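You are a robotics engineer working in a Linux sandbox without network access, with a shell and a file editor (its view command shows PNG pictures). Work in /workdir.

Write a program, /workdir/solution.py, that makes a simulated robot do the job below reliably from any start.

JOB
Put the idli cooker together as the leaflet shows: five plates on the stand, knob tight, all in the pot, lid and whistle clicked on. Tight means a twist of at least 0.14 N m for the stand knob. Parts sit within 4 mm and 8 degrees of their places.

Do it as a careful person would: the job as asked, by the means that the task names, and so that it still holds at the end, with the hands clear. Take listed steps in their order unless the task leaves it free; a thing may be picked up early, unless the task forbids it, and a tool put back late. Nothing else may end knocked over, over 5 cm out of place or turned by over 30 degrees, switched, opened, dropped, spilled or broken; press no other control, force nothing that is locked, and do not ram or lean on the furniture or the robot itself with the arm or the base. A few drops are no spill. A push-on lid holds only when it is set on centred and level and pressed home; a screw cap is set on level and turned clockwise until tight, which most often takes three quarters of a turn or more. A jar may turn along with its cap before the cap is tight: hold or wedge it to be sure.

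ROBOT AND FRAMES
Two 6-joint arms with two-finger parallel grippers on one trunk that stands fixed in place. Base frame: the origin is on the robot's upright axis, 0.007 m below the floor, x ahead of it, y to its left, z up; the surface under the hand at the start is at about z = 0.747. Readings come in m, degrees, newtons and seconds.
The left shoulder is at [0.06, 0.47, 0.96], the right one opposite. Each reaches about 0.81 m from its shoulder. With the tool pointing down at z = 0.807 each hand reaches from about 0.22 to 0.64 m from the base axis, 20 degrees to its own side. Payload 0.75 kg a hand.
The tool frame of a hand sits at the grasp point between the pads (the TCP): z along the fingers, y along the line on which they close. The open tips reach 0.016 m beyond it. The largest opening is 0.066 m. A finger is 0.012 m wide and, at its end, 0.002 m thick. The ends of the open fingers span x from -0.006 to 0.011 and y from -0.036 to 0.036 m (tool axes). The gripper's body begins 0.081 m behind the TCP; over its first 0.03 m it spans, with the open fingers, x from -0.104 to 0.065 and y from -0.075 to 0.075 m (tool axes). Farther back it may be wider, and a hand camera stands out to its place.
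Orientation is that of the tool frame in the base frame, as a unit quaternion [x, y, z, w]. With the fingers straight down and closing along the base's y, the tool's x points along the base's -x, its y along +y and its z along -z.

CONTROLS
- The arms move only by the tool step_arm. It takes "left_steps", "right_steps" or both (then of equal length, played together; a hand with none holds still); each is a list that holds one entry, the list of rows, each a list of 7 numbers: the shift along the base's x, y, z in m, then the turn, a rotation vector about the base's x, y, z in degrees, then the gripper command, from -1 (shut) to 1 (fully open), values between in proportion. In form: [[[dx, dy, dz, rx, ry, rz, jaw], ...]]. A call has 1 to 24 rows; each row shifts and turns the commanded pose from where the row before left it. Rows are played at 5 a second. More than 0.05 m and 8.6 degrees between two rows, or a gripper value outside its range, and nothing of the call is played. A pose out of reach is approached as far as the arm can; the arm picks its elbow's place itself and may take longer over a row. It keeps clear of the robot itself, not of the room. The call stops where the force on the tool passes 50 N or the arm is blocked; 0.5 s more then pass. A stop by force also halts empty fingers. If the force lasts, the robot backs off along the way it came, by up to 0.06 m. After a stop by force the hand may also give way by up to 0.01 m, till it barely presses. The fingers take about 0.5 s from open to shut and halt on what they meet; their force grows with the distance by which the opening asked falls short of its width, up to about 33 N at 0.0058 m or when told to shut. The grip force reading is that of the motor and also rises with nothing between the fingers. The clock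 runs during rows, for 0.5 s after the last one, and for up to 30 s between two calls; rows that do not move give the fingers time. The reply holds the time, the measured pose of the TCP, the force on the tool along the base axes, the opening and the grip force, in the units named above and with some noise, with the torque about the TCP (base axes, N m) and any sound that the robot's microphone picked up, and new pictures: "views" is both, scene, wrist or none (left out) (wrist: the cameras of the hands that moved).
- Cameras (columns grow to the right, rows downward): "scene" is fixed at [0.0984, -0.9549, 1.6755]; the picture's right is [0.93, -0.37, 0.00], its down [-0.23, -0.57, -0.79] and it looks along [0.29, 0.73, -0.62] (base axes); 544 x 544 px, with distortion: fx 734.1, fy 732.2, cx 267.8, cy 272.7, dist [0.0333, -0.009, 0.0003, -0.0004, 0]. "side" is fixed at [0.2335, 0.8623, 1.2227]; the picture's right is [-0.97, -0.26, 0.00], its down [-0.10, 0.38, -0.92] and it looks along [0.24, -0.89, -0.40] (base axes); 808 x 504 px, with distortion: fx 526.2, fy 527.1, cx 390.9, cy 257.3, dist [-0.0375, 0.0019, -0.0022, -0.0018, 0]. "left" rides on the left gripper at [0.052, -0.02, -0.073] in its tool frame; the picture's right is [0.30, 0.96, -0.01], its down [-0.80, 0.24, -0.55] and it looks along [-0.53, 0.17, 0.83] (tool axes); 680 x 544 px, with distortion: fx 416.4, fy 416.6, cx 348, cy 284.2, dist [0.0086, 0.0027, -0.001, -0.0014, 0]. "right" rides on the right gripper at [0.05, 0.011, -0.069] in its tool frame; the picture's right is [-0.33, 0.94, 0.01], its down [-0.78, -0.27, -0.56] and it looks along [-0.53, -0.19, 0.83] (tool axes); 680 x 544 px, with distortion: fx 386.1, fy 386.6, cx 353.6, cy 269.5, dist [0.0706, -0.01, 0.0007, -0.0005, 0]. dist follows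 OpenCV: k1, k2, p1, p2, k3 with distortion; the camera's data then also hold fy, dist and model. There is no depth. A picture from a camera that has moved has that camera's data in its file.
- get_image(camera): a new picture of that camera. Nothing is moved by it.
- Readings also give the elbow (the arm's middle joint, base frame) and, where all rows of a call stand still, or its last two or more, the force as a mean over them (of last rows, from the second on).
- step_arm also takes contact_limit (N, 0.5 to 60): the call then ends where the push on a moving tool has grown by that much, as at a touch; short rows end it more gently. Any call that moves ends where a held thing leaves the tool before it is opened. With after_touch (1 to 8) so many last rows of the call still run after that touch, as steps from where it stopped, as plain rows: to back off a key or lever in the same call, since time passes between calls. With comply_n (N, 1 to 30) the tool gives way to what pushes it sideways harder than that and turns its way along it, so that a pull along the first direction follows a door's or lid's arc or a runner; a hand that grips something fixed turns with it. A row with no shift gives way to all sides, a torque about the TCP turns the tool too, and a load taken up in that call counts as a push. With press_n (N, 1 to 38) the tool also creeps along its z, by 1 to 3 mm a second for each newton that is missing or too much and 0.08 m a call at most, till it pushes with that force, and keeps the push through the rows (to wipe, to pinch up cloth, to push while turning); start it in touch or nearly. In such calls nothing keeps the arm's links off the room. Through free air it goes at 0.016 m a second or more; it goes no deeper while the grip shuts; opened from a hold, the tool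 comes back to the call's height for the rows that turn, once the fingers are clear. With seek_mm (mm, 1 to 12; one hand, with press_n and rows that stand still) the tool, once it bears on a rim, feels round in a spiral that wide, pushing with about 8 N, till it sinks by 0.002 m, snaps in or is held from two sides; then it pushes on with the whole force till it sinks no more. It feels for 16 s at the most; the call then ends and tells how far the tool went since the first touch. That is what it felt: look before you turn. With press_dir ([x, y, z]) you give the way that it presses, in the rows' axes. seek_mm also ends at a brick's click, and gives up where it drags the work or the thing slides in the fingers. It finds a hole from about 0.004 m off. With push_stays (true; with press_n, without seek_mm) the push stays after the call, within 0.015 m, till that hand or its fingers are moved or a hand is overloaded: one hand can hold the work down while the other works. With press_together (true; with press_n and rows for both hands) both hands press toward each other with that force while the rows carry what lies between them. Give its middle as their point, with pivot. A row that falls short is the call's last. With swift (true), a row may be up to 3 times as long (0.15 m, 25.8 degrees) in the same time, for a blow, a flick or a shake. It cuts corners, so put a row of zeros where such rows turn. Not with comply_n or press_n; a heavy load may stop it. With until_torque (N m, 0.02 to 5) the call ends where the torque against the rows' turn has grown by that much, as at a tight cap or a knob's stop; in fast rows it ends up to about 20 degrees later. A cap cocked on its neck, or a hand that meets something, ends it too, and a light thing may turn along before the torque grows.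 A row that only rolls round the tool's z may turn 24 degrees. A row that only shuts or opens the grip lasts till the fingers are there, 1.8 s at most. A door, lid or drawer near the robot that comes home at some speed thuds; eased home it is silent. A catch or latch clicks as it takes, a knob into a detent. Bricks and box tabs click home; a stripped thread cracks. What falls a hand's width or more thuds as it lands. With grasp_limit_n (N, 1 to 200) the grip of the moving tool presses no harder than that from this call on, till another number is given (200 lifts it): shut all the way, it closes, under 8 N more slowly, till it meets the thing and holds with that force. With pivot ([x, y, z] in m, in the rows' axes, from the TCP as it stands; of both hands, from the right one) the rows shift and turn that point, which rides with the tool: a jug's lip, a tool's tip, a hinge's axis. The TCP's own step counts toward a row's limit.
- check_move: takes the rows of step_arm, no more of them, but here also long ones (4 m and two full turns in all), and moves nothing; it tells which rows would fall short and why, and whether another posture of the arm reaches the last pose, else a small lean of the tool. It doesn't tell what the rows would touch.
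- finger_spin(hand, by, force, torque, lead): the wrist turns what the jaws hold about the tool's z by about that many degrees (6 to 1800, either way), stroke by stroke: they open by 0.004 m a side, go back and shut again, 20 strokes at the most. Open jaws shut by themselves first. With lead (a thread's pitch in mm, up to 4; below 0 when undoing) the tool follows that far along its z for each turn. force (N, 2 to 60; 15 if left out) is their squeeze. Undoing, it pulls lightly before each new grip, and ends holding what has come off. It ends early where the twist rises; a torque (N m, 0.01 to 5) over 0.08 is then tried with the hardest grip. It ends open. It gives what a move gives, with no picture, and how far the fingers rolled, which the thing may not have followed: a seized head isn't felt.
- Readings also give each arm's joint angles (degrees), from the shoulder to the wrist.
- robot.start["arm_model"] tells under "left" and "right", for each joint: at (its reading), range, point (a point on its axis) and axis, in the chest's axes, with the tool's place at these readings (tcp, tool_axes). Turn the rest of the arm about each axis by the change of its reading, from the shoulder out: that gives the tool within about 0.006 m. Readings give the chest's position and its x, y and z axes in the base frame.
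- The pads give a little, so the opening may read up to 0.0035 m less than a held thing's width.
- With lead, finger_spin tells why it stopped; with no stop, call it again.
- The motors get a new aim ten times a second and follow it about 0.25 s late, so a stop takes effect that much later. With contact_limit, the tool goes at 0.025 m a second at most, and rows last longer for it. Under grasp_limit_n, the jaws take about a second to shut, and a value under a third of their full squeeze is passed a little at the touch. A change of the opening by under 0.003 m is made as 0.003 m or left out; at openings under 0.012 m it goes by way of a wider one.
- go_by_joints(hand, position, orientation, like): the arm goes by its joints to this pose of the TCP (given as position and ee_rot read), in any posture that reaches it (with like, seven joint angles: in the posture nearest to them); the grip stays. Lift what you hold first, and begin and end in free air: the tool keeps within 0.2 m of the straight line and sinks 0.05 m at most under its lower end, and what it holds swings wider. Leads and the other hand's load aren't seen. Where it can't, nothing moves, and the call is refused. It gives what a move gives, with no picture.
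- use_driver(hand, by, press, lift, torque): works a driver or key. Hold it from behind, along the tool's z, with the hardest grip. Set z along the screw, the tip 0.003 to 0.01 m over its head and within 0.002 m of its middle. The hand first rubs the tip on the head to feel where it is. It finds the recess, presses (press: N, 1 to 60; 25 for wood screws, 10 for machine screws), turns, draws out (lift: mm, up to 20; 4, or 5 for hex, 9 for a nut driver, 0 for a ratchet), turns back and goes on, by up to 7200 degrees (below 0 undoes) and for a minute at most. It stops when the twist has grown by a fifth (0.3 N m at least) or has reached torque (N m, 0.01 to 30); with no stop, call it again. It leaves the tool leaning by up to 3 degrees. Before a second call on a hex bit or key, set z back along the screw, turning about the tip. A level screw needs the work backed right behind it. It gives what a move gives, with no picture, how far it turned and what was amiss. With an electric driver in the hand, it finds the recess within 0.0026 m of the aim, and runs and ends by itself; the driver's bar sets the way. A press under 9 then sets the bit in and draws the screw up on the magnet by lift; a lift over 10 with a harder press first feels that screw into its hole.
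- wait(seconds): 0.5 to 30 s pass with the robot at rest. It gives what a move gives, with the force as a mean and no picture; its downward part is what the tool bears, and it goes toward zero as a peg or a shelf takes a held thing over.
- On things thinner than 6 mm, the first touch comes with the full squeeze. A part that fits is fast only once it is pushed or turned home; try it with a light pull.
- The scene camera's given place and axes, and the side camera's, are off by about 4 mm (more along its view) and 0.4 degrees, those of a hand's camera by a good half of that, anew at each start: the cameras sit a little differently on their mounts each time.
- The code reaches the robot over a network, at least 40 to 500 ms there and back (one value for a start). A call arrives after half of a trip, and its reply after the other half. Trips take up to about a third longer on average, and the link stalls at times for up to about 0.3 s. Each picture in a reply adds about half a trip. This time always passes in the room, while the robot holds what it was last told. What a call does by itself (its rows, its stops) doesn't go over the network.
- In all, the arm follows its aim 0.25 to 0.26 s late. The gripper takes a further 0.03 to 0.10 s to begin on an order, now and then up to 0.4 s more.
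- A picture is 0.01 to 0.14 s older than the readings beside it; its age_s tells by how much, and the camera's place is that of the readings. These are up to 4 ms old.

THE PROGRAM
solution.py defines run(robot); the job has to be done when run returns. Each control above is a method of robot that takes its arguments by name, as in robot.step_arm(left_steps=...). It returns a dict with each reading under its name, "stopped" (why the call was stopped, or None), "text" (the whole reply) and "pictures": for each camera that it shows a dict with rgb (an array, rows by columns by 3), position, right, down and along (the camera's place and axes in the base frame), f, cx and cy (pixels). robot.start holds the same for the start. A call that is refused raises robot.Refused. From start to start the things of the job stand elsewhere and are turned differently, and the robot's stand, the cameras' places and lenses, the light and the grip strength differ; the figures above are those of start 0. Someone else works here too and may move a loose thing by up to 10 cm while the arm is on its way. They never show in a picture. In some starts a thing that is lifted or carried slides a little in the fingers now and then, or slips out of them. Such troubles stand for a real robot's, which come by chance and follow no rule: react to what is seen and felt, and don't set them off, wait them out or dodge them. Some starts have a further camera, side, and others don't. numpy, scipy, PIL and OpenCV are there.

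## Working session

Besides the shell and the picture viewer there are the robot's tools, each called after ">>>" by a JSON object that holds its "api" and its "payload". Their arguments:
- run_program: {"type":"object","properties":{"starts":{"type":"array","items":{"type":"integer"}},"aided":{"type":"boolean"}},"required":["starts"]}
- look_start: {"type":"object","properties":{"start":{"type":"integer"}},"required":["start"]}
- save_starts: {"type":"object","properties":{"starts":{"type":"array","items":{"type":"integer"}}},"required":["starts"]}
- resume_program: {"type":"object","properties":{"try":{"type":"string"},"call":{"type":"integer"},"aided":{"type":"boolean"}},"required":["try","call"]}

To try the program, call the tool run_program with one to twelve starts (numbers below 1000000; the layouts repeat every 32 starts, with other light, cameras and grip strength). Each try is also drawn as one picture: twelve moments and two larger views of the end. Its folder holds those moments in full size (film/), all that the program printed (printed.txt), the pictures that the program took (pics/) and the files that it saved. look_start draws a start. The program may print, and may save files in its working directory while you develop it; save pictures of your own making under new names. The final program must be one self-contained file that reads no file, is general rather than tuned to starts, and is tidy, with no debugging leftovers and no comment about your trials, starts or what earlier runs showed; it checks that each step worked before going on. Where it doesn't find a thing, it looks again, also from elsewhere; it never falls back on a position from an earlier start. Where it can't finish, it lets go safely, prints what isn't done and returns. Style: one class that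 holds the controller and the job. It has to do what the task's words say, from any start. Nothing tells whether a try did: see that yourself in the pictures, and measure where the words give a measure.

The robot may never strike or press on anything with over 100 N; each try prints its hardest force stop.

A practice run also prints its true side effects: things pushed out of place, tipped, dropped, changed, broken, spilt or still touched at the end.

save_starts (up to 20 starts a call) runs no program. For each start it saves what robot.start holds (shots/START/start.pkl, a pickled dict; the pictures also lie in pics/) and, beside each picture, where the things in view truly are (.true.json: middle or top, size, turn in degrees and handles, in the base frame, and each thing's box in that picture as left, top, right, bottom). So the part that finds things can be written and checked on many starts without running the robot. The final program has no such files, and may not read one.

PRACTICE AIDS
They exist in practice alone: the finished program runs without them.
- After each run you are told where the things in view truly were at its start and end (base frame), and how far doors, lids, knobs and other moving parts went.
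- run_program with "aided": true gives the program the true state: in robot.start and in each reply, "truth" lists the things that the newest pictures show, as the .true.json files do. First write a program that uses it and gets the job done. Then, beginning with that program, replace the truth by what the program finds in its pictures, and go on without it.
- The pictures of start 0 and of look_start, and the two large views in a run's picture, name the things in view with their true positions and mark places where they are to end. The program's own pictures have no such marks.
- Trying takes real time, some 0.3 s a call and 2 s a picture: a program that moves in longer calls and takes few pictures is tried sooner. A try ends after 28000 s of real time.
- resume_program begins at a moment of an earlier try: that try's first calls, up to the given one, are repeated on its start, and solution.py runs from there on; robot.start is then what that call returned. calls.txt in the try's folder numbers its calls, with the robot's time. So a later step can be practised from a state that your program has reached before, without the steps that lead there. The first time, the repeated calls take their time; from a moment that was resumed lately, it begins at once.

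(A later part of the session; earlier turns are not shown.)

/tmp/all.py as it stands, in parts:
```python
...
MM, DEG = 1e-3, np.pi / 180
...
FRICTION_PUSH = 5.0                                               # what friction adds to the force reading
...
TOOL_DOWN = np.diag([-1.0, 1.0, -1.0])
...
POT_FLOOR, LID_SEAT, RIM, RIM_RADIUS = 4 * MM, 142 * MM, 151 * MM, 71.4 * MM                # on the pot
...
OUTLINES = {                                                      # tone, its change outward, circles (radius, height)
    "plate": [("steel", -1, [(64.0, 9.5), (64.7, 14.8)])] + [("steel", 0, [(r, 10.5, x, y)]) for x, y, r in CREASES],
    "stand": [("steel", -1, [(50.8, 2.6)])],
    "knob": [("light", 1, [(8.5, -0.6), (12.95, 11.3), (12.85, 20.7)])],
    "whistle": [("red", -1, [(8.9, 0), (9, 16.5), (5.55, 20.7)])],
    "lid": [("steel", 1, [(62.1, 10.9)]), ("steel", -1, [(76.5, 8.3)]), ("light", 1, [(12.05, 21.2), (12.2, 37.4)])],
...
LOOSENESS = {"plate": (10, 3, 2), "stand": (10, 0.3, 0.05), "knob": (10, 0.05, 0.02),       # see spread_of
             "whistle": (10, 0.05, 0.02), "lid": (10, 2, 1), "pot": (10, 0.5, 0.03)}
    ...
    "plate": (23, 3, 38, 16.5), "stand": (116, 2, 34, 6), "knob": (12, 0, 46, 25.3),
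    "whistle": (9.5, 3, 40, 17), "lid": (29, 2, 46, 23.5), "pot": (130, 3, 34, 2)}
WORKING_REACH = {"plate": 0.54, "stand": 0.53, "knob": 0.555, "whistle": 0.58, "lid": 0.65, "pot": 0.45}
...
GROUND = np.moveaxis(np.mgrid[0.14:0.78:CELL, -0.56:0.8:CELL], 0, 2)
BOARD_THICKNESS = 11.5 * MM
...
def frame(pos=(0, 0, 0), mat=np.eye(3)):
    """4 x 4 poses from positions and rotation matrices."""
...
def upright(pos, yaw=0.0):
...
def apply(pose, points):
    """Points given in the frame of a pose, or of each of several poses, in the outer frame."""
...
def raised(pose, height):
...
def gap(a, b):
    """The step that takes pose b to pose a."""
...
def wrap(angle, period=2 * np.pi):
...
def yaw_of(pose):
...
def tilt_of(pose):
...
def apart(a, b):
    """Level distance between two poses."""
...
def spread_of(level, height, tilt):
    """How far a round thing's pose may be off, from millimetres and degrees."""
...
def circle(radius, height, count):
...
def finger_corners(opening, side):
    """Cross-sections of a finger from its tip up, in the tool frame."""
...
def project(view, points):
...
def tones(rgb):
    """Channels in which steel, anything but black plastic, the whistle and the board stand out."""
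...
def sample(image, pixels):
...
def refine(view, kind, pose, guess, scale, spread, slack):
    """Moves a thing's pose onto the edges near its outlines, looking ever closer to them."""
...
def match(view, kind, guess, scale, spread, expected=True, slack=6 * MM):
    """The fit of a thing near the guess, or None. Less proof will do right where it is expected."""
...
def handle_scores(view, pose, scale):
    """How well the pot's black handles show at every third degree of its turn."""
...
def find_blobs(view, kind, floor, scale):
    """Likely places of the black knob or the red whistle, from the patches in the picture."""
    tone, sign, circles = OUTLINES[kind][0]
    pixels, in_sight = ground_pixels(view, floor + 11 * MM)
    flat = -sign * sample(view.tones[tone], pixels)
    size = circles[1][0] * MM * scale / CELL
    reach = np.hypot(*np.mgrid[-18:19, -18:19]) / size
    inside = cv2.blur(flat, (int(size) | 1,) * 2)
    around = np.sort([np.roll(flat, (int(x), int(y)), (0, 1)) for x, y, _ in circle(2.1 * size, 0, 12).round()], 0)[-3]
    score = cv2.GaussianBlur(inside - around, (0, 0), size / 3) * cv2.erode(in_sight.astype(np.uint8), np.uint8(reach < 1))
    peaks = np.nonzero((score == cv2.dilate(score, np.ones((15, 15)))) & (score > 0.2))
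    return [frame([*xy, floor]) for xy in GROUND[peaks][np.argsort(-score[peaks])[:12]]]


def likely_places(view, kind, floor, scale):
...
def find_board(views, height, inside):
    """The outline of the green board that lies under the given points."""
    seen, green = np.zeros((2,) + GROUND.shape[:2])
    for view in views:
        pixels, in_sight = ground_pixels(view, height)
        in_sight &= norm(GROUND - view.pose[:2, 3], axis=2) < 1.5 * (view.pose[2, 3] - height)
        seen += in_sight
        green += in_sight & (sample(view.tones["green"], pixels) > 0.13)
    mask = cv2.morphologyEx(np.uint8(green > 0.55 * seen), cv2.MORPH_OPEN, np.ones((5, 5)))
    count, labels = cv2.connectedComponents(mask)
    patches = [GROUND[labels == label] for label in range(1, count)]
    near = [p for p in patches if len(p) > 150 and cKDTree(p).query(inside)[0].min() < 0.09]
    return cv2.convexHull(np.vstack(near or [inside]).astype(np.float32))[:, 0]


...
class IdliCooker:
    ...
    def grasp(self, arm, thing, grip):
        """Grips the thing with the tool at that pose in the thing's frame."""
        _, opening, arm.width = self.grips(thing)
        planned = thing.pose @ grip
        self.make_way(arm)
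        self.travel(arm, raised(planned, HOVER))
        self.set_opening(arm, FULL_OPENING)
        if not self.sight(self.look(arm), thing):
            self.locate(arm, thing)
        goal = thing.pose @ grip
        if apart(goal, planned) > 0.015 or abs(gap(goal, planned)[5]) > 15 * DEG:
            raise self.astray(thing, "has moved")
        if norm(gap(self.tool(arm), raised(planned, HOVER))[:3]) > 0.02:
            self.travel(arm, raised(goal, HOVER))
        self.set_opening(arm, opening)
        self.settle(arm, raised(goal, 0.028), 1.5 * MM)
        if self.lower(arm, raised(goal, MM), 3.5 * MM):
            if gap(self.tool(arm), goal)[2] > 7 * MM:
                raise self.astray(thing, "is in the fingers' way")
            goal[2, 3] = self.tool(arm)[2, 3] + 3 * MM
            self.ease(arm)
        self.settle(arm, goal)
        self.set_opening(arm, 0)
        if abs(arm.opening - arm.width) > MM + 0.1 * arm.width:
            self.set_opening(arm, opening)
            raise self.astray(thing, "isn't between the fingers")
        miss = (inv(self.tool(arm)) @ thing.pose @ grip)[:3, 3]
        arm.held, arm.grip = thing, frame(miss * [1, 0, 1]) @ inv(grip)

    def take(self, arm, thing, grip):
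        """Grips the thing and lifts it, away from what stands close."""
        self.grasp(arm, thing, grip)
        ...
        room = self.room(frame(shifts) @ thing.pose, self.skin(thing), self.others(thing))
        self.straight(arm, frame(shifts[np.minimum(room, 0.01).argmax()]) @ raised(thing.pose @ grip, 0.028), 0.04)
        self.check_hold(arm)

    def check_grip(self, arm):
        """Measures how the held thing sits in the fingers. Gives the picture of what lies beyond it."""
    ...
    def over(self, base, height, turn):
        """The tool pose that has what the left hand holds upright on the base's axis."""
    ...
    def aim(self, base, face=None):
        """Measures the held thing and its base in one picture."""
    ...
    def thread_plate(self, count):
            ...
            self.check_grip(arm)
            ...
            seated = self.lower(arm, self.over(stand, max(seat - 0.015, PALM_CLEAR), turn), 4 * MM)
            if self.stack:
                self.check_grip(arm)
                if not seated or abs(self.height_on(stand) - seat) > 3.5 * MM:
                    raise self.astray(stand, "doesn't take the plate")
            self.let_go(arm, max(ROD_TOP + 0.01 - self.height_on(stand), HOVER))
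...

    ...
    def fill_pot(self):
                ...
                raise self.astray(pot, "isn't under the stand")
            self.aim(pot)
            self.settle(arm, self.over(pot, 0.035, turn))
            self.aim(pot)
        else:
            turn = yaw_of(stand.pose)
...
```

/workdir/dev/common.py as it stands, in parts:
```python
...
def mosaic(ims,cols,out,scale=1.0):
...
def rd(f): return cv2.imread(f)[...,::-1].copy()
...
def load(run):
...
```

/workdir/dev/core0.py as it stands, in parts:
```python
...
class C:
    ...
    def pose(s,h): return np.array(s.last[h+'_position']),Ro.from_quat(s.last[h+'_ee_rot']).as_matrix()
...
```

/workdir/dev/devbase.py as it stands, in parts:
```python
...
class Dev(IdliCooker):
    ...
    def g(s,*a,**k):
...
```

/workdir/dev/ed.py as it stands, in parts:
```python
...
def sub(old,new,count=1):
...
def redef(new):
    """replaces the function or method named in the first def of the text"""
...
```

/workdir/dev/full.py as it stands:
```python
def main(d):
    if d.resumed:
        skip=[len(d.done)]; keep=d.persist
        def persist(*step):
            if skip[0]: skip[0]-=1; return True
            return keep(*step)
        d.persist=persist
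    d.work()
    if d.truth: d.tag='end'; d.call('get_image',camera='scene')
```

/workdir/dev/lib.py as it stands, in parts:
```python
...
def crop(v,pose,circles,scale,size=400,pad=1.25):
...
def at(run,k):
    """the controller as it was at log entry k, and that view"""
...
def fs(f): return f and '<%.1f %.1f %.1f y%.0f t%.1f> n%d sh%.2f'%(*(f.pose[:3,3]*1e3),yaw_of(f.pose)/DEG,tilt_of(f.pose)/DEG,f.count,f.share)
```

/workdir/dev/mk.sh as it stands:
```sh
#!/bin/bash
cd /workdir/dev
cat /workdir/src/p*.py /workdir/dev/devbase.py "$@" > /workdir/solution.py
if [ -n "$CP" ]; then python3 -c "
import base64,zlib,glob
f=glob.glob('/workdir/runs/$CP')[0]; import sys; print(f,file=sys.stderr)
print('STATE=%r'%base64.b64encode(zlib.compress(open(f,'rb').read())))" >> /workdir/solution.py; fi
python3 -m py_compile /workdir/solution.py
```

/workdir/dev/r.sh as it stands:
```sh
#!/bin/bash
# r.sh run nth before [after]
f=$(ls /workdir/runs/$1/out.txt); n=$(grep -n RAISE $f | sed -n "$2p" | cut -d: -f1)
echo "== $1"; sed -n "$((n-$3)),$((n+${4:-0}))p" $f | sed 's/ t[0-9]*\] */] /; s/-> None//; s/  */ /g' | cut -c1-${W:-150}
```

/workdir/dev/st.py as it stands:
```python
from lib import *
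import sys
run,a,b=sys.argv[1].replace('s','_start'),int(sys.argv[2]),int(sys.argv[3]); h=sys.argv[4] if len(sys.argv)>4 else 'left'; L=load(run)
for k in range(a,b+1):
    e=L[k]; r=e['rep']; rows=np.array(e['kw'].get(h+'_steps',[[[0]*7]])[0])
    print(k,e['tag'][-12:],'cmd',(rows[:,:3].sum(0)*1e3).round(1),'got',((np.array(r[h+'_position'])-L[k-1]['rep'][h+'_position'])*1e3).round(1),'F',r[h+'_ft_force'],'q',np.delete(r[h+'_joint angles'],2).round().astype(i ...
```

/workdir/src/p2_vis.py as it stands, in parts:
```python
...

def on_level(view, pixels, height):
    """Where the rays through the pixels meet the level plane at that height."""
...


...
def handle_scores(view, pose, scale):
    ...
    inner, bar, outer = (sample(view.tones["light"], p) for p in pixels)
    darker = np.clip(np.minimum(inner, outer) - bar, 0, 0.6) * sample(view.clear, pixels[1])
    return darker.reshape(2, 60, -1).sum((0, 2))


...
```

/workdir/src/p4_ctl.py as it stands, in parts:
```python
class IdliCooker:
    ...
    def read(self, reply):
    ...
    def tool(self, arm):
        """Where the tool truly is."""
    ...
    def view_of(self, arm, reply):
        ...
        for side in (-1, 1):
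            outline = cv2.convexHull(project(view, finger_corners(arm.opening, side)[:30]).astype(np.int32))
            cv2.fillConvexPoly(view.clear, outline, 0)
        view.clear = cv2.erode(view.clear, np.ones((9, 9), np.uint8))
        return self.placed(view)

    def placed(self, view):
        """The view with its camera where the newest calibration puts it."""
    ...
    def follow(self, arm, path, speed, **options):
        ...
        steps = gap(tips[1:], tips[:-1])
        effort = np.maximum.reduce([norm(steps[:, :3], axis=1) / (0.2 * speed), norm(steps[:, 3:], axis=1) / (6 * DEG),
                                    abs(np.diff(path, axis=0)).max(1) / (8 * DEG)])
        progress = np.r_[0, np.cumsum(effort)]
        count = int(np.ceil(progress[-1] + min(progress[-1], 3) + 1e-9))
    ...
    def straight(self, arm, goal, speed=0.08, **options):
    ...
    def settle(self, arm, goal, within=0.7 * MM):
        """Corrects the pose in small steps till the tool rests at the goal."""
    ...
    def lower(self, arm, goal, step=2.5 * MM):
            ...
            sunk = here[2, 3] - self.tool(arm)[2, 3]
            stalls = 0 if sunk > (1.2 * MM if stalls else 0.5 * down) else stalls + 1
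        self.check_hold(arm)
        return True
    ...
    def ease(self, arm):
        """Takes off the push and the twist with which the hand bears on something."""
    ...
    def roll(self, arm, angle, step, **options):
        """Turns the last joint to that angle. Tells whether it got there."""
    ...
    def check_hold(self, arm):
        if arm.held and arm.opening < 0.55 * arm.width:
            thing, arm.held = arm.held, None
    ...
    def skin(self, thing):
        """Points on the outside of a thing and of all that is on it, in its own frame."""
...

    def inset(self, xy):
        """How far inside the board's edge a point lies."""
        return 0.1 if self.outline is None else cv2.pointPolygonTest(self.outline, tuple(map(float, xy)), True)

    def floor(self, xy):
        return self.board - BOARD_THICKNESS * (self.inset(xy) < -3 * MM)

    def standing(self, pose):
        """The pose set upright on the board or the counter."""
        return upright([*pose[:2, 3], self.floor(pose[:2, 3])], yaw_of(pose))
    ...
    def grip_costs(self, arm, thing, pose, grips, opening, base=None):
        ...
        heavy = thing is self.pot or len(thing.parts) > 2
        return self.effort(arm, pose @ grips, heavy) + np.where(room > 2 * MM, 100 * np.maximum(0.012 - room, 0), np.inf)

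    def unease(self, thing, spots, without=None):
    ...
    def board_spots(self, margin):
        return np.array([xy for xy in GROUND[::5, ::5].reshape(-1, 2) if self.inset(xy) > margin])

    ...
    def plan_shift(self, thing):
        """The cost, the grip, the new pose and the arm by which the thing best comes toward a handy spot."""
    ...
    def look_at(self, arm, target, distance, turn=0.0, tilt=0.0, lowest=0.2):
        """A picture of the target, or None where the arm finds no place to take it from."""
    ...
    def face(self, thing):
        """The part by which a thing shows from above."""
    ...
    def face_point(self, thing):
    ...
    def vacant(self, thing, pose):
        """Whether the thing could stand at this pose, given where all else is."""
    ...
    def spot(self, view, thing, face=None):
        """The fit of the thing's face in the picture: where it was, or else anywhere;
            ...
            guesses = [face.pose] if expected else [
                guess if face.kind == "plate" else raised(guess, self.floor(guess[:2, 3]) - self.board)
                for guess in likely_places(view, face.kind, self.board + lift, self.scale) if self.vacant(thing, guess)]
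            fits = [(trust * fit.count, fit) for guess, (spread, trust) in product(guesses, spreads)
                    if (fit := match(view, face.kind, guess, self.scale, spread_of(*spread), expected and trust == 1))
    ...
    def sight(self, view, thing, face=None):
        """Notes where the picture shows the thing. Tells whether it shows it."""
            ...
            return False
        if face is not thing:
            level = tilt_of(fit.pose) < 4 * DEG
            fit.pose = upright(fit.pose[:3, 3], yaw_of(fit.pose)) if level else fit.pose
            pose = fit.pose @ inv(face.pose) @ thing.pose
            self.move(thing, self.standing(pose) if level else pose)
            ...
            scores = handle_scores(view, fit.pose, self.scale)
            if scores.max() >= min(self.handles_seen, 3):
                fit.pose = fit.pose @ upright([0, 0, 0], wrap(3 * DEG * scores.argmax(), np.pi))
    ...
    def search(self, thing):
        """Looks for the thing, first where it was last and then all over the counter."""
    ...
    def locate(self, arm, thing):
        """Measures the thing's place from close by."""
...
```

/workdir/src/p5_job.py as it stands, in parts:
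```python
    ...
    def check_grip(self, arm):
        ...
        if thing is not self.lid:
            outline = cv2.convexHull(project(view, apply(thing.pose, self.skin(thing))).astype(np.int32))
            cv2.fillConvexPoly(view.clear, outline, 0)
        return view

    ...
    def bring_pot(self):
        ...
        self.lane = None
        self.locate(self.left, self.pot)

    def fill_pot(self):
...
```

```bash
cd /workdir/dev; export W=135; grep -m3 -B2 -n "search knob" ../runs/024_start0/out.txt | cut -c1-100; ./r.sh 024_start0 3 4; ./r.sh 024_start0 5 4;  ./r.sh 024_start3 1 5; ./r.sh 024_start4 2 4; ./r.sh 024_start7 1 4; ./r.sh 024_start7 4 16
```

```text
110-[60 t148]  sight view60 lid -> False  <359.6 -168.8 758.9 y0 t0.1>
111-[60 t148]  sight view60 stand -> False  <441.5 35.9 759.0 y0 t0.0>
112:[60 t148]  search knob
--
169-[119 t288]   travel left <538.6 561.3 973.3 y85 t0.0> -> None 
170-[120 t289]   sight view120 knob -> False  None
171:[120 t289]  RAISE search knob : the knob is nowhere to be seen
--
285-[188 t461]  sight view188 lid -> False  <359.3 -169.2 758.7 y0 t0.1>
286-[188 t461]  sight view188 stand -> False  <363.7 6.7 758.8 y-0 t0.0>
287:[188 t461]  search knob
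== 024_start0
[761] sight view761 pot -> True <546.0 -279.6 758.6 y-84 t0.0>
[764] settle right <488.0 -237.8 927.9 y51 t37.0> 0.0015 at <487.8 -237.9 926.8 y51 t37.1> F0.2 T-0.15 w34.0
[770] lower right <488.0 -237.8 900.9 y51 t37.0> 0.0035 -> False at <486.6 -237.8 899.5 y51 t36.8> F6.5 T0.22 w34.0
[775] settle right <488.0 -237.8 899.9 y51 t37.0> at <487.7 -237.9 900.3 y51 t37.1> F0.8 T-0.21 w34.0
[777] RAISE grasp right pot <-47.7 -53.2 141.3 y135 t37.0> : the pot isn't between the fingers
== 024_start0
[1005] travel right <285.0 56.4 818.3 y105 t30.0> 
[1006] sight view1006 whistle -> True <283.7 59.3 747.2 y0 t0.0>
[1009] settle right <284.4 56.7 796.3 y105 t30.0> 0.0015 at <284.4 56.3 795.0 y105 t29.9> F5.0 T0.24 w40.0
[1016] lower right <284.4 56.7 769.3 y105 t30.0> 0.0035 -> True at <286.3 60.3 776.3 y105 t30.8> F13.0 T-0.29 w39.8
[1016] RAISE grasp right whistle <0.7 -2.6 21.1 y105 t30.0> : the whistle is in the fingers' way
== 024_start3
[308] check_grip left -> view308 grip <-2.7 1.3 35.1 y160 t0.1> w16.7
[311] settle left <548.1 288.9 929.8 y41 t0.1> at <547.7 288.6 929.8 y42 t0.1> F-9.1 T0.00 w16.7
[317] lower left <548.1 288.9 909.0 y41 t0.1> -> False at <547.3 288.9 905.6 y42 t0.4> F1.4 T-0.07 w16.5
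[333] lower left <548.1 288.9 833.3 y41 t0.1> 0.004 -> True at <550.7 288.4 841.0 y42 t0.7> F30.8 T-0.01 w16.5
[334] check_grip left -> view334 grip <-1.9 0.4 31.5 y158 t3.8> w16.5
[334] RAISE thread_plate 3 : the stand doesn't take the plate
== 024_start4
[894] lower left <360.1 152.0 955.0 y-79 t0.3> 0.004 -> False at <360.0 151.4 951.9 y-80 t0.6> F2.1 T0.05 w26.1
[894] aim pot
[895] check_grip left -> view895 grip <-0.6 -0.3 148.0 y75 t0.4> w26.1
[895] sight view895 pot None -> False <359.7 151.9 760.2 y117 t1.6>
[895] RAISE aim pot : the pot isn't where it was
== 024_start7
[623] sight view623 pot -> True <541.7 -96.3 749.6 y75 t0.0>
[626] settle right <499.9 -36.2 920.9 y30 t50.0> 0.0015 at <499.1 -36.2 918.6 y30 t49.7> F4.4 T-0.28 w33.9
[631] lower right <499.9 -36.2 893.9 y30 t50.0> 0.0035 -> False at <499.4 -33.5 894.3 y31 t50.2> F7.2 T-0.38 w33.9
[635] settle right <499.9 -36.2 892.9 y30 t50.0> at <499.5 -36.3 893.7 y30 t49.8> F6.0 T0.28 w34.2
[637] RAISE grasp right pot <47.3 55.9 143.4 y-45 t50.0> : the pot isn't between the fingers
== 024_start7
[700] fill_pot 
[700] bring_pot 
[700] bring pot 0.02
[700] shift pot
[700] plan_shift pot -> (3.199 <-32.0 65.7 143.8 y-150 t44.0> <410.0 230.0 749.7 y-165 t0.0> left) 
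[700] take left pot <-32.0 65.7 143.8 y-150 t44.0>
[700] grasp left pot <-32.0 65.7 143.8 y-150 t44.0>
[701] travel left <462.9 -106.1 943.6 y-66 t44.0> 
[702] sight view702 pot -> True <531.9 -80.5 750.4 y84 t0.0>
[705] settle left <463.1 -105.5 922.2 y-66 t44.0> 0.0015 at <462.5 -106.2 922.3 y-66 t44.1> F5.7 T-0.14 w33.6
[710] lower left <463.1 -105.5 895.2 y-66 t44.0> 0.0035 -> False at <462.2 -105.3 888.9 y-66 t43.7> F4.0 T0.01 w33.9
[712] settle left <463.1 -105.5 894.2 y-66 t44.0> at <463.7 -105.9 893.3 y-66 t44.2> F-7.3 T-0.01 w33.6
[713] grip <-31.7 65.9 144.1 y-150 t44.0> w2.4
[714] put_down left <410.0 230.0 749.7 y-165 t0.0>
[715] STOP stopped in row 5 (left hand): the force on the tool passed its limit at 50 N (the readings are from after the stop); the com
[717] STOP stopped in row 5 (left hand): the force on the tool passed its limit at 50 N (the readings are from after the stop); the com
[718] RAISE travel left <457.6 174.5 921.8 y45 t44.0> : the arm was stopped on its way
```

```bash
cd /workdir/dev; python3 st.py 024s7 714 718; python3 st.py 024s3 329 333; python3 - <<'EOF'
from lib import *
for r in sorted(glob.glob('/workdir/runs/02[34]*')):
    L=load(os.path.basename(r)); import re
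    txt=open(r+'/out.txt').read().split('\n')
    for i,l in enumerate(txt):
        m=re.search(r'\] +grasp (\w+) pot .* t([\d.]+)>',l)
        if m:
            k=int(l[1:].split()[0]); h=m[1]
            for j in range(k+1,min(k+25,len(L))):
                if 'grasp' not in L[j]['tag']: break
                if L[j]['kw'].get(h+'_steps',[[[0]*7]])[0][0][6]==-1: print(r[-10:].replace('_start','s'),h[0],m[2][:-2],'w%.1f'%(L[j]['rep'][h+'_width']*1e3),end=' | '); break
EOF
Z=.66 python3 sv.py 024s4:895:pot 024s0:1006:whistle 024s7:702:pot
```

```text
714 g/shift/take cmd [-4.4 -0.3 28.7] got [-4.1  2.   4.4] F [5.4, -5.7, -15.3] q [ 52  52  48  17  41 -23] 
715 _down/travel cmd [ -4.9 271.9 -28.8] got [-3.1  5.1 -1.8] F [-21.8, 25.2, -3.6] q [ 52  51  49  15  42 -19] stopped in row 5 (left hand): the force on the tool passed its limit at 50 N (the readings are from after the stop); the commanded pose is now the measured one
716 _down/travel cmd [ 2.1 -2.8 60.7] got [ 2.6 -4.7 25.1] F [-4.9, 7.8, -14.2] q [ 52  51  44  15  46 -18] 
717 _down/travel cmd [ -5.2 203.6 -11.8] got [ -5.3   4.5 -12.2] F [-12.6, 16.7, -4.5] q [ 52  51  45  15  47 -18] stopped in row 5 (left hand): the force on the tool passed its limit at 50 N (the readings are from after the stop); the commanded pose is now the measured one
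718 _down/travel cmd [ 1.5 -2.1 60.6] got [ 3.7 -4.3 30.4] F [0.1, 0.4, -12.4] q [ 52  51  40  14  50 -16] 
329 _plate/lower cmd [-0.9  0.3 -2.7] got [ 0.2  0.  -1.7] F [-9.3, 3.3, 17.2] q [20 40 72  0 67 58] 
330 _plate/lower cmd [-2.3  1.1 -5.8] got [ 0.1 -0.2 -2.7] F [-12.6, 4.2, 18.1] q [20 40 72  0 67 58] 
331 _plate/lower cmd [-0.7  0.2 -4. ] got [ 0.2  0.  -0.1] F [6.0, -2.8, 24.7] q [20 40 72  0 67 58] 
332 _plate/lower cmd [-1.   0.3 -2.7] got [ 0.2  0.  -0.2] F [3.9, -1.1, 27.3] q [20 40 72  0 67 58] 
333 _plate/lower cmd [-1.   0.4 -2.7] got [0.1 0.1 0. ] F [13.2, -5.1, 30.8] q [20 40 72  0 66 58] 
023s0 r 37 w2.6 | 023s1 r 44 w3.5 | 023s1 r 44 w2.2 | 023s2 r 10 w1.6 | 023s3 r 30 w2.9 | 023s5 r 37 w1.9 | 024s0 r 37 w3.3 | 024s0 r 37 w3.4 | 024s0 r 37 w2.2 | 024s3 r 30 w2.0 | 024s4 r 37 w3.1 | 024s5 r 37 w2.6 | 024s6 r 37 w2.7 | 024s7 r 50 w3.6 | 024s7 l 50 w3.9 | 024s7 l 50 w3.6 | 024s7 l 44 w2.4 | 024s4:895:pot pot [359.7 151.9 760.2] None
024s0:1006:whistle whistle [284.4  58.9 747.2] <283.7 59.3 747.2 y0 t0.0> n80 sh0.85
024s7:702:pot pot [531.6 -81.1 749.8] <531.9 -80.5 750.4 y84 t0.0> n51 sh0.60
```

View /workdir/dev/m0.png

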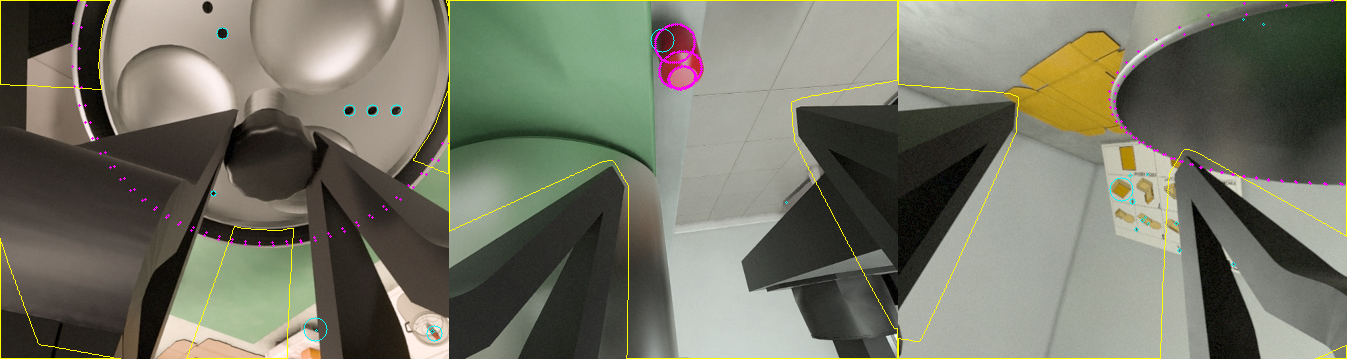

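```bash
cd /workdir/dev; cat > t3.py <<'EOF'
from lib import *
import sys
ims=[]
for run in ('024_start0','024_start4'):
    L=load(run); t=next(t for e in L for t in e['rep'].get('truth',[]) if t['name']=='stand knob'); n=0
    for k,e in enumerate(L[:125]):
        if not e.get('state') or k<2: continue
        d,v=at(run,k); g=upright([*t['centre'][:2],t['foot_top_z'][0]]); px=project(v,g[:3,3])
        if not sample(v.clear,px[None,None]) or norm(v.pose[:3,3]-g[:3,3])>.36 or n>=6: continue
        B=[b for b in find_blobs(v,'knob',d.board,d.scale)]; r=[i for i,b in enumerate(B) if apart(b,g)<.02]
        f=refine(v,'knob',g,g,d.scale,spread_of(*LOOSENESS['knob']),6*MM); n+=1
        print(run[-1],k,r,fs(f),'floor %.1f true %.1f'%(d.floor(g[:2,3])*1e3,g[2,3]*1e3))
        ims.append(crop(v,f.pose if f else g,OUTLINES['knob'][0][2],d.scale,200,3))
mosaic(ims,6,'m0.png')
EOF
python3 t3.py; python3 - <<'EOF'
import re,glob,numpy as np
print([max(float(m[1]) for m in re.finditer(r'lower .*-> False .* F(\S+)',open(f).read())) for f in sorted(glob.glob('/workdir/runs/02[234]*/out.txt'))])
EOF
```

```text
0 3 [1] <298.7 167.1 747.0 y-0 t0.0> n30 sh0.33 floor 755.0 true 747.0
0 46 [] <300.1 176.1 747.0 y0 t0.0> n33 sh0.59 floor 759.1 true 747.0
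0 48 [] <297.3 171.6 747.0 y0 t0.0> n15 sh0.22 floor 759.5 true 747.0
0 71 [] <299.3 173.3 747.0 y0 t0.0> n20 sh0.48 floor 747.5 true 747.0
0 73 [0] <299.4 172.9 747.0 y0 t0.0> n63 sh0.68 floor 747.5 true 747.0
0 100 [0] <299.1 173.7 747.0 y-0 t0.0> n65 sh0.69 floor 747.5 true 747.0
4 16 [2] <275.3 -68.1 760.0 y0 t0.0> n50 sh0.54 floor 765.6 true 760.0
4 37 [1] <277.5 -68.5 760.0 y0 t0.0> n65 sh0.69 floor 762.6 true 760.0
4 98 [0] <277.2 -71.4 760.0 y0 t0.0> n66 sh0.70 floor 761.1 true 760.0Traceback (most recent call last):
  File "<stdin>", line 2, in <module>
ValueError: max() iterable argument is empty
```

View /workdir/dev/m0.png

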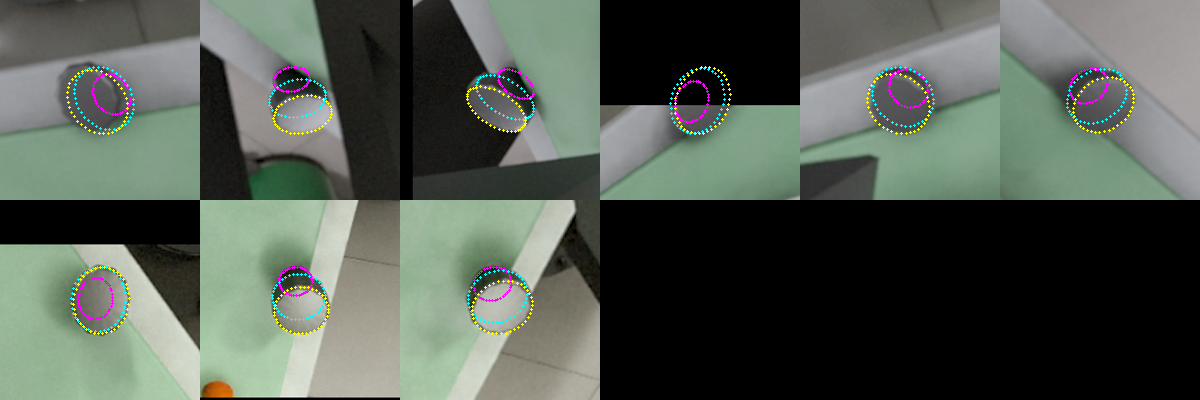

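```bash
cd /workdir/dev; python3 - <<'EOF'
from lib import *
for run,k,xy in (('024_start0',73,(.299,.173)),('024_start0',100,(.299,.173)),('024_start4',98,(.277,-.071))):
    d,v=at(run,k)
    for g in likely_places(v,'knob',d.board,d.scale)[:1]:
        g=d.standing(g); print(k,(g[:3,3]*1e3).round(1),d.vacant(d.knob,g),'inset %.1f %.1f'%(d.inset(g[:2,3])*1e3,d.inset(xy)*1e3),fs(refine(v,'knob',g,g,d.scale,spread_of(*LOOSENESS['knob']),6*MM)),fs(d.spot(v,d.knob)))
import re
print([max([float(m[1]) for m in re.finditer(r'lower .*-> False .* F(\S+)',open(f).read())]+[0]) for f in sorted(glob.glob('/workdir/runs/02[234]*/out.txt'))])
EOF
```

```text
73 [304.  178.  747.5] True inset -5.7 -10.0 <299.8 173.7 747.5 y0 t0.0> n49 sh0.53 None
100 [298.  160.  747.5] True inset -9.3 -10.0 <297.6 164.6 747.5 y0 t0.0> n34 sh0.36 None
98 [290.  -78.  761.1] True inset 19.8 6.3 <289.4 -77.9 761.1 y-0 t0.0> n26 sh0.28 None
[12.5, 7.3, 6.9, 0, 0, 16.5, 7.2, 7.0, 8.8, 6.2, 4.8, 6.6, 7.0, 6.0, 7.7, 6.8, 6.4, 7.2]
```

```bash
cd /workdir/dev; cat > t4.py <<'EOF'
from lib import *
import sys
def one(run):
    L=load(run); out={}
    for k,e in enumerate(L):
        if not e.get('state') or k<2 or not e['tag'].startswith('survey') or k>70: continue
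        d,v=at(run,k); last=[s for x in L if 'survey' not in x['tag'] for s in x.get('state',{}).items() if s[0]==v.arm.name and s[1]['outline'] is not None]
        if not last: continue
        st=last[0][1]; v.arm.faults=st['faults']; d.scale=st['scale']; d.board=st['board']; d.outline=st['outline']; d.placed(v)
        for t in d.things: t.pose=st['things'][t.name]
        d.knob.pose=d.whistle.pose=None
        for th,name in ((d.knob,'stand knob'),(d.whistle,'whistle')):
            t=next(t for e in L for t in e['rep'].get('truth',[]) if t['name']==name); g=upright([*t['centre'][:2],t['foot_top_z'][0]])
            vis=bool(sample(v.clear,project(v,apply(g,circle(.015,.01,6)))[None]).all()) and norm(v.pose[:3,3]-g[:3,3])<.42
            f=d.spot(v,th); o=out.setdefault(name,[0,0,0]); o[0]+=vis
            if f: o[1 if apart(f.pose,g)<.012 else 2]+=1
    return run[-9:],[list(map(int,o)) for o in out.values()]
from multiprocessing import Pool
print(*Pool(2).map(one,[os.path.basename(r) for a in sys.argv[1:] for r in sorted(glob.glob('/workdir/runs/%s*'%a))],1))
EOF
python3 t4.py 024; python3 - <<'EOF'
from ed import *
sub("""    return [frame([*xy, floor]) for xy in GROUND[peaks][np.argsort(-score[peaks])[:12]]]
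""","""    guesses, middle = [], np.array([0, 0, 12 * MM])
    points = scale * np.vstack([circle(radius * MM, z * MM, 30) for radius, z in circles])
    for xy in GROUND[peaks][np.argsort(-score[peaks])[:12]]:
        pixels = project(view, points + [*xy, floor]).astype(np.float32)
        spokes = points[cv2.convexHull(pixels, returnPoints=False)[:, 0]] - middle
        places = np.mgrid[-16:17:2, -16:17:2, 0:1].reshape(3, -1).T * MM + [*xy, floor]
        inner, outer = (sample(view.tones[tone], project(view, places[:, None] + middle + stretch * spokes))
                        for stretch in (0.88, 1.12))
        guesses.append(frame(places[np.clip(sign * (outer - inner), 0, 0.3).sum(1).argmax()]))
    return guesses
""")
sub("""                guess if face.kind == "plate" else raised(guess, self.floor(guess[:2, 3]) - self.board)
                for guess in likely_places(view, face.kind, self.board + lift, self.scale) if self.vacant(thing, guess)]
""","""                guess for floor in (self.board, self.board - BOARD_THICKNESS)
                for guess in likely_places(view, face.kind, floor + lift, self.scale)
                if self.floor(guess[:2, 3]) == floor and self.vacant(thing, guess)]
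""")
EOF
time python3 t4.py 024
```

```text
('24_start0', [[2, 0, 0], [3, 1, 0]]) ('24_start3', [[3, 2, 0], [3, 4, 0]]) ('24_start4', [[3, 0, 0], [1, 2, 0]]) ('24_start5', [[4, 4, 0], [4, 4, 0]]) ('24_start6', [[6, 3, 0], [4, 2, 0]]) ('24_start7', [[4, 2, 0], [3, 3, 0]])
('24_start0', [[2, 0, 0], [3, 4, 0]]) ('24_start3', [[3, 3, 0], [3, 5, 0]]) ('24_start4', [[3, 2, 0], [1, 4, 0]]) ('24_start5', [[4, 4, 1], [4, 5, 0]]) ('24_start6', [[6, 4, 2], [4, 3, 0]]) ('24_start7', [[4, 1, 0], [3, 4, 0]])
real	0m54.346s
user	1m43.176s
sys	0m3.660s
```

```bash
cd /workdir/dev; sed -i "s|            if f: o\[1|            if f and apart(f.pose,g)>.012: print(run,k,fs(f),(g[:2,3]*1e3)); cv2.imwrite('/tmp/fp_%s_%d.png'%(run,k),crop(v,f.pose,OUTLINES[th.kind][0][2],d.scale,200,4)[...,::-1])\n&|" t4.py; python3 t4.py 024_start5 024_start6 023_start1 023_start2; python3 -c "
from lib import *
mosaic([rd(f) for f in sorted(glob.glob('/tmp/fp_*'))],6,'m0.png')"
```

```text
024_start6 15 <631.5 519.7 732.9 y-0 t0.0> n65 sh0.69 [357.  63.]
024_start6 39 <626.2 558.9 732.9 y0 t0.0> n59 sh0.63 [357.  63.]
023_start1 34 <730.1 558.3 740.7 y-0 t0.0> n57 sh0.61 [336.  89.]
023_start1 38 <728.6 556.2 740.7 y-0 t0.0> n57 sh0.61 [336.  89.]
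024_start5 33 <560.7 146.6 757.0 y0 t0.0> n57 sh0.61 [295. 125.]
023_start2 24 <651.8 508.4 732.6 y-0 t0.0> n61 sh0.65 [323.  12.]
('24_start5', [[4, 4, 1], [4, 5, 0]]) ('24_start6', [[6, 4, 2], [4, 3, 0]]) ('23_start1', [[6, 4, 2], [4, 5, 0]]) ('23_start2', [[5, 3, 1], [3, 2, 0]])
```

View /workdir/dev/m0.png

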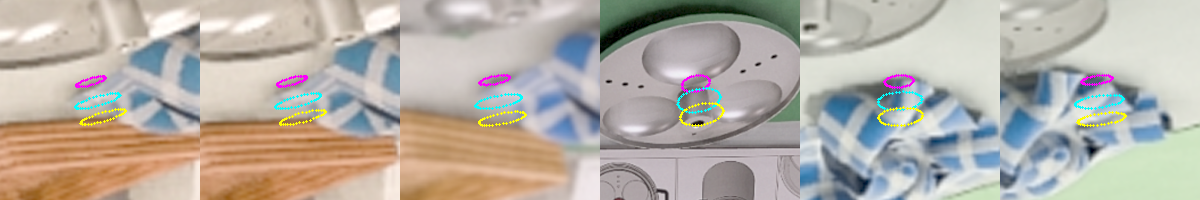

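```bash
cd /workdir/dev; python3 - <<'EOF'
from ed import *
redef('''
def ground_pixels(view, height, slant=np.inf):
    """The pixels that show the counter's cells at that height, and which cells are in sight,
    no farther aside than slant times their depth below the camera."""
    pixels = project(view, np.dstack([GROUND, np.full(GROUND.shape[:2], height)]))
    steep = norm(GROUND - view.pose[:2, 3], axis=2) < slant * (view.pose[2, 3] - height)
    return pixels, steep & (sample(view.clear, pixels) > 0)
''')
sub("""        pixels, in_sight = ground_pixels(view, height)
        in_sight &= norm(GROUND - view.pose[:2, 3], axis=2) < 1.5 * (view.pose[2, 3] - height)
""","""        pixels, in_sight = ground_pixels(view, height, 1.5)
""")
sub("ground_pixels(view, floor + 11 * MM)","ground_pixels(view, floor + 11 * MM, 1.3)")
sub('"pot": (130, 3, 34, 2)}','"pot": (130, 3, 34, 2.5)}')
sub("if abs(arm.opening - arm.width) > MM + 0.1 * arm.width:","if abs(arm.opening - arm.width) > 1.8 * MM + 0.06 * arm.width:")
sub("arm.opening < 0.55 * arm.width:","arm.opening < 0.6 * arm.width - MM:")
sub("""        self.straight(arm, frame(shifts[np.minimum(room, 0.01).argmax()]) @ raised(thing.pose @ grip, 0.028), 0.04)
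        self.check_hold(arm)
""","""        goal = frame(shifts[np.minimum(room, 0.01).argmax()]) @ raised(thing.pose @ grip, 0.028)
        for _ in range(3):
            if gap(goal, self.tool(arm))[2] > 7 * MM:
                self.straight(arm, goal, 0.04)
                self.check_hold(arm)
""")
sub("""        effort = np.maximum.reduce([norm(steps[:, :3], axis=1) / (0.2 * speed), norm(steps[:, 3:], axis=1) / (6 * DEG),
                                    abs(np.diff(path, axis=0)).max(1) / (8 * DEG)])
""","""        elbow_step = np.interp(arm.q[2] + path[1:, 2], [50 * DEG, 75 * DEG], [6 * DEG, 50 * DEG]) * speed
        effort = np.maximum.reduce([norm(steps[:, :3], axis=1) / (0.2 * speed), norm(steps[:, 3:], axis=1) / (6 * DEG),
                                    abs(np.diff(path, axis=0)).max(1) / (8 * DEG), abs(np.diff(path[:, 2])) / elbow_step])
""")
sub("""            stalls = 0 if sunk > (1.2 * MM if stalls else 0.5 * down) else stalls + 1
""","""            free = sunk > (1.2 * MM if stalls else 0.5 * down) and arm.push < FRICTION_PUSH + 12
            stalls = 0 if free else stalls + 1
""")
sub("""            if self.stack:
                self.check_grip(arm)
""","""            if self.stack:
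                self.ease(arm)
                self.check_grip(arm)
""")
sub("""        if face is not thing:
            level = tilt_of(fit.pose) < 4 * DEG
            fit.pose = upright(fit.pose[:3, 3], yaw_of(fit.pose)) if level else fit.pose
            pose""","""        level, middle = tilt_of(fit.pose) < 3 * DEG, [0, 0, RIM * (face is self.pot)]
        if level:
            fit.pose = upright(apply(fit.pose, middle) - middle, yaw_of(fit.pose))
        if face is not thing:
            pose""")
sub("""            self.aim(pot)
            self.settle(arm, self.over(pot, 0.035, turn))
            self.aim(pot)
""","""            self.settle(arm, self.over(pot, 0.035, turn))
            self.sight(self.check_grip(arm), pot)
""")
redef('''
    def inset(self, xy):
        """How far inside the board's edge points lie."""
        if self.outline is None:
            return 0.1
        inward = (np.roll(self.outline, -1, 0) - self.outline) @ [[0, 1], [-1, 0]]
        inward /= norm(inward, axis=1)[:, None]
        return (xy @ inward.T - (self.outline * inward).sum(1)).min(-1)
''')
sub("return np.array([xy for xy in GROUND[::5, ::5].reshape(-1, 2) if self.inset(xy) > margin])","return GROUND[::5, ::5][self.inset(GROUND[::5, ::5]) > margin]")
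sub("""        return self.effort(arm, pose @ grips, heavy) + np.where(room > 2 * MM, 100 * np.maximum(0.012 - room, 0), np.inf)
""","""        tips = apply(pose @ grips, np.vstack([finger_corners(opening, side)[:6] for side in (-1, 1)]))
        in_board = np.minimum(self.inset(tips[..., :2]) + 0.01, 4 * (self.board - 2 * MM - tips[..., 2])).max(-1)
        return (self.effort(arm, pose @ grips, heavy) + 150 * np.maximum(in_board, 0)
                + np.where(room > 2 * MM, 100 * np.maximum(0.012 - room, 0), np.inf))
""")
EOF
grep -E "sight view[0-9]+ pot|check_grip|let_go|fetch" ../runs/024_start4/out.txt | awk -F'[][ ]' '$2>985 && $2<1140' | cut -c1-110 | head -12; python3 -c "
from lib import *
d,v=at('024_start0',1006); print(d.inset(np.array([[.45,.1],[.284,.059]])), len(d.outline)); c=d.plan_shift(d.whistle); print(c[0],c[3].name,yaw_of(d.whistle.pose@c[1]@frame(mat=TOOL_DOWN))/DEG,np.arccos(-c[1][2,2])/DEG)"
```

```text
[992 t1817]  let_go left
[999 t1832]  sight view999 pot -> True  <359.3 148.2 760.4 y135 t0.0>
[1007 t1850]    sight view1007 pot -> True  <359.3 147.9 760.6 y135 t0.0>
[1007 t1850]  fetch stand pot (0.121 0.004) [3.907, 7.0486]
[1034 t1886]  check_grip left -> view1034  grip <-0.6 -0.7 146.3 y90 t1.0> w25.9
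[1059 t1916]   check_grip left -> view1059  grip <-0.6 -1.2 146.8 y90 t0.9> w26.1
[1059 t1916]   sight view1059 pot None -> True  <359.2 148.1 760.7 y153 t0.0>
[1063 t1921]   check_grip left -> view1063  grip <-0.3 -1.2 146.7 y90 t0.8> w26.1
[1063 t1921]   sight view1063 pot None -> True  <359.3 148.2 760.9 y153 t0.0>
[1073 t1932]  let_go left
[1083 t1953]  fetch lid pot (0.142)
[1101 t1984]     check_grip right -> view1101  grip <0.6 0.6 40.4 y45 t0.4> w25.0
[ 0.15 -0.01] 22
3.5003478607455683 left -1.8998635577616053e-05 29.99999999999999
```

```bash
cd /workdir/dev; cat > t5.py <<'EOF'
from lib import *
import sys
def one(run):
    L=load(run); out=[]
    for k,e in enumerate(L):
        if not e.get('state') or k<2: continue
        t=[t for t in e['rep'].get('truth',[]) if t['name']=='idli pot']; (h,st),=e['state'].items()
        if not t or st['things']['pot'] is None or apart(st['things']['pot'],st['tool'])>.3 or 'click' in e['tag']: continue
        d,v=at(run,k); f=match(v,'pot',d.pot.pose,d.scale,spread_of(*LOOSENESS['pot']))
        if f:
            s=handle_scores(v,upright(f.pose[:3,3]),d.scale); out.append((s.max(),wrap(3*s.argmax()-t[0]['yaw'],180),run[1:3]+'s'+run[9:],k))
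    return out
from multiprocessing import Pool
R=sorted(sum(Pool(2).map(one,[os.path.basename(r) for a in sys.argv[1:] for r in sorted(glob.glob('/workdir/runs/%s*'%a))],1),[]),reverse=True)
print(len(R),'good',np.percentile([r[0] for r in R if abs(r[1])<4],[0,25,50,75,100]),sum(abs(r[1])<4 for r in R)); print(['%.1f %d %s:%d'%r for r in R if abs(r[1])>=4][:14])
EOF
python3 t5.py 024; Z=.66 python3 sv.py 024s4:999:pot 024s4:1007:pot 024s4:1059:pot >/dev/null
```

```text
156 good [ 0.73  3.84  5.23  6.   12.23] 124
['4.5 4 24s4:804', '4.3 38 24s4:1059', '4.3 4 24s4:306', '4.3 5 24s0:194', '4.3 5 24s0:66', '4.1 20 24s4:973', '3.9 4 24s4:292', '3.4 8 24s0:761', '3.1 7 24s4:308', '3.1 48 24s0:894', '3.0 8 24s0:791', '2.8 -4 24s4:1078', '2.4 41 24s5:632', '2.4 38 24s5:630']
```

View /workdir/dev/m0.png

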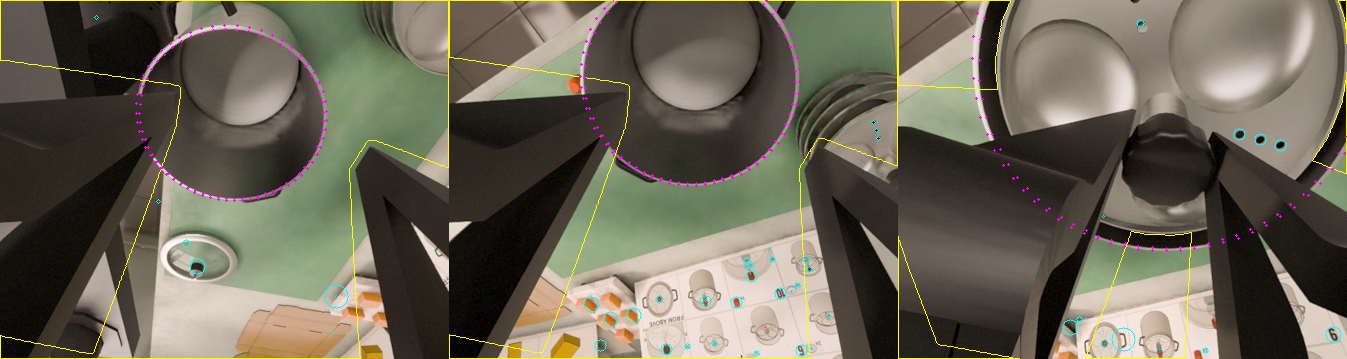

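```bash
cd /workdir/dev; python3 - <<'EOF'
from ed import *
sub("""    darker = np.clip(np.minimum(inner, outer) - bar, 0, 0.6) * sample(view.clear, pixels[1])
""","""    clear = masked(view, apply(pose, scale * circle(RIM_RADIUS, RIM, 40)))
    darker = np.clip(np.minimum(inner, outer) - bar, 0, 0.6) * sample(clear, pixels[1])
""")
sub('''def on_level(''','''def masked(view, points):
    """Where the picture is clear, without what the body with these corners hides."""
    return cv2.fillConvexPoly(view.clear.copy(), cv2.convexHull(project(view, points).astype(np.int32)), 0)


def on_level(''')
sub("""            outline = cv2.convexHull(project(view, finger_corners(arm.opening, side)[:30]).astype(np.int32))
            cv2.fillConvexPoly(view.clear, outline, 0)
""","""            view.clear = masked(view, finger_corners(arm.opening, side)[:30])
""")
sub("""            outline = cv2.convexHull(project(view, apply(thing.pose, self.skin(thing))).astype(np.int32))
            cv2.fillConvexPoly(view.clear, outline, 0)
""","""            view.clear = masked(view, apply(thing.pose, self.skin(thing)))
""")
sub("min(self.handles_seen, 3)","min(self.handles_seen, 4)")
sub("""        self.locate(self.left, self.pot)
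""","""        for turn in (-60, 60):
            self.sight(self.look_at(self.left, self.face_point(self.pot), 0.3, turn * DEG), self.pot)
        self.locate(self.left, self.pot)
""")
EOF
python3 t5.py 024; CP=024_start7/cp_step7* ./mk.sh full.py; ls ../runs/024_start7/cp_step7* ../runs/024_start0/cp_step9*
```

```text
156 good [ 0.82  3.72  5.2   5.77 12.23] 124
['4.5 4 24s4:804', '4.3 5 24s0:194', '4.3 5 24s0:66', '4.2 4 24s4:306', '3.9 4 24s4:292', '3.4 8 24s0:761', '3.1 7 24s4:308', '3.0 8 24s0:791', '2.7 -4 24s4:1078', '2.1 7 24s4:241', '1.9 -10 24s0:160', '1.8 89 24s7:18', '1.8 -9 24s5:31', '1.8 -4 24s7:652']
../runs/024_start0/cp_step9_1000.pkl
../runs/024_start7/cp_step7_557.pkl/workdir/runs/024_start7/cp_step7_557.pkl
```

>>> {"api": "resume_program", "payload": {"try": "024_start7", "call": 557, "aided": true}}

```text
start 7: the program ran to its end; ended at 1353 s after 337 calls; force stops 0; side effects: none; picture: runs/025_start7/film.png
truly, at the start (base frame, m): idli pot middle [0.586, -0.09, 0.827], turned -104.0 degrees; idli stand middle [0.484, 0.085, 0.818], turned 178.0 degrees; idli plate middle [0.441, 0.274, 0.765], turned 86.0 degrees; idli plate middle [0.422, 0.437, 0.765], turned -64.0 degrees; idli plate middle [0.614, 0.239, 0.765], turned 5.0 degrees; idli plate middle [0.621, 0.421, 0.765], turned 157.0 degrees; idli plate middle [0.616, 0.091, 0.765], turned -76.0 degrees; stand knob middle [0.332, 0.09, 0.761], turned -134.0 degrees; idli pot lid middle [0.363, -0.054, 0.775], turned -14.0 degrees; whistle middle [0.374, 0.129, 0.761], turned 167.0 degrees; green board middle [0.509, 0.14, 0.744], turned -96.0 degrees; yellow sweet box right front ear middle [0.537, -0.327, 0.74], turned to -0.0 degrees (shut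 90.0, open 0.0)
truly, at the end (base frame, m): idli pot middle [0.398, 0.192, 0.827], turned -62.0 degrees; idli stand middle [0.397, 0.192, 0.822], turned 27.0 degrees; idli plate middle [0.397, 0.192, 0.8], turned 178.0 degrees; idli plate middle [0.397, 0.192, 0.862], turned -3.0 degrees; idli plate middle [0.397, 0.192, 0.821], turned -124.0 degrees; idli plate middle [0.397, 0.192, 0.841], turned -64.0 degrees; idli plate middle [0.397, 0.192, 0.78], turned 119.0 degrees; stand knob middle [0.397, 0.192, 0.889], turned -6.0 degrees; idli pot lid middle [0.398, 0.192, 0.922], turned 16.0 degrees; whistle middle [0.398, 0.192, 0.946], turned 136.0 degrees; yellow sweet box right back ear middle [0.517, -0.526, 0.74], turned to 0.0 degrees (shut 90.0, open 0.0); yellow sweet box right side middle [0.526, -0.428, 0.74], turned to 0.0 degrees (shut 90.0, open 0.0); yellow sweet box right front ear middle [0.537, -0.327, 0.74], turned to -0.0 degrees (shut 90.0, open 0.0); yellow sweet box right lid wing middle [0.516, -0.624, 0.74], turned to 0.0 degrees (shut 90.0, open 0.0); yellow sweet box back wall middle [0.63, -0.538, 0.74], turned to -0.0 degrees (shut 90.0, open 0.0); yellow sweet box middle [0.64, -0.439, 0.74], turned 174.0 degrees
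truly, parts that move: yellow sweet box right front ear turns from 90 (shut) to 0 (open) degrees: -0 at the start, -0 to -0 on the way, -0 at the end; yellow sweet box right back ear turns from 90 (shut) to 0 (open) degrees: 0 at the start, 0 to 0 on the way, 0 at the end; yellow sweet box right side turns from 90 (shut) to 0 (open) degrees: 0 at the start, 0 to 0 on the way, 0 at the end; yellow sweet box right lid wing turns from 90 (shut) to 0 (open) degrees: 0 at the start, 0 to 0 on the way, 0 at the end; yellow sweet box back wall turns from 90 (shut) to 0 (open) degrees: -0 at the start, -0 to -0 on the way, -0 at the end; yellow sweet box inner wall turns from 90 (shut) to 0 (open) degrees: 0 at the start, 0 to 0 on the way, 0 at the end; yellow sweet box wall top turns from 90 (shut) to 0 (open) degrees: -0 at the start, -0 to -0 on the way, -0 at the end; yellow sweet box front wall turns from 90 (shut) to 0 (open) degrees: -0 at the start, -0 to -0 on the way, -0 at the end
Setback: the pot isn't between the fingers.
The idli cooker is put together.
```

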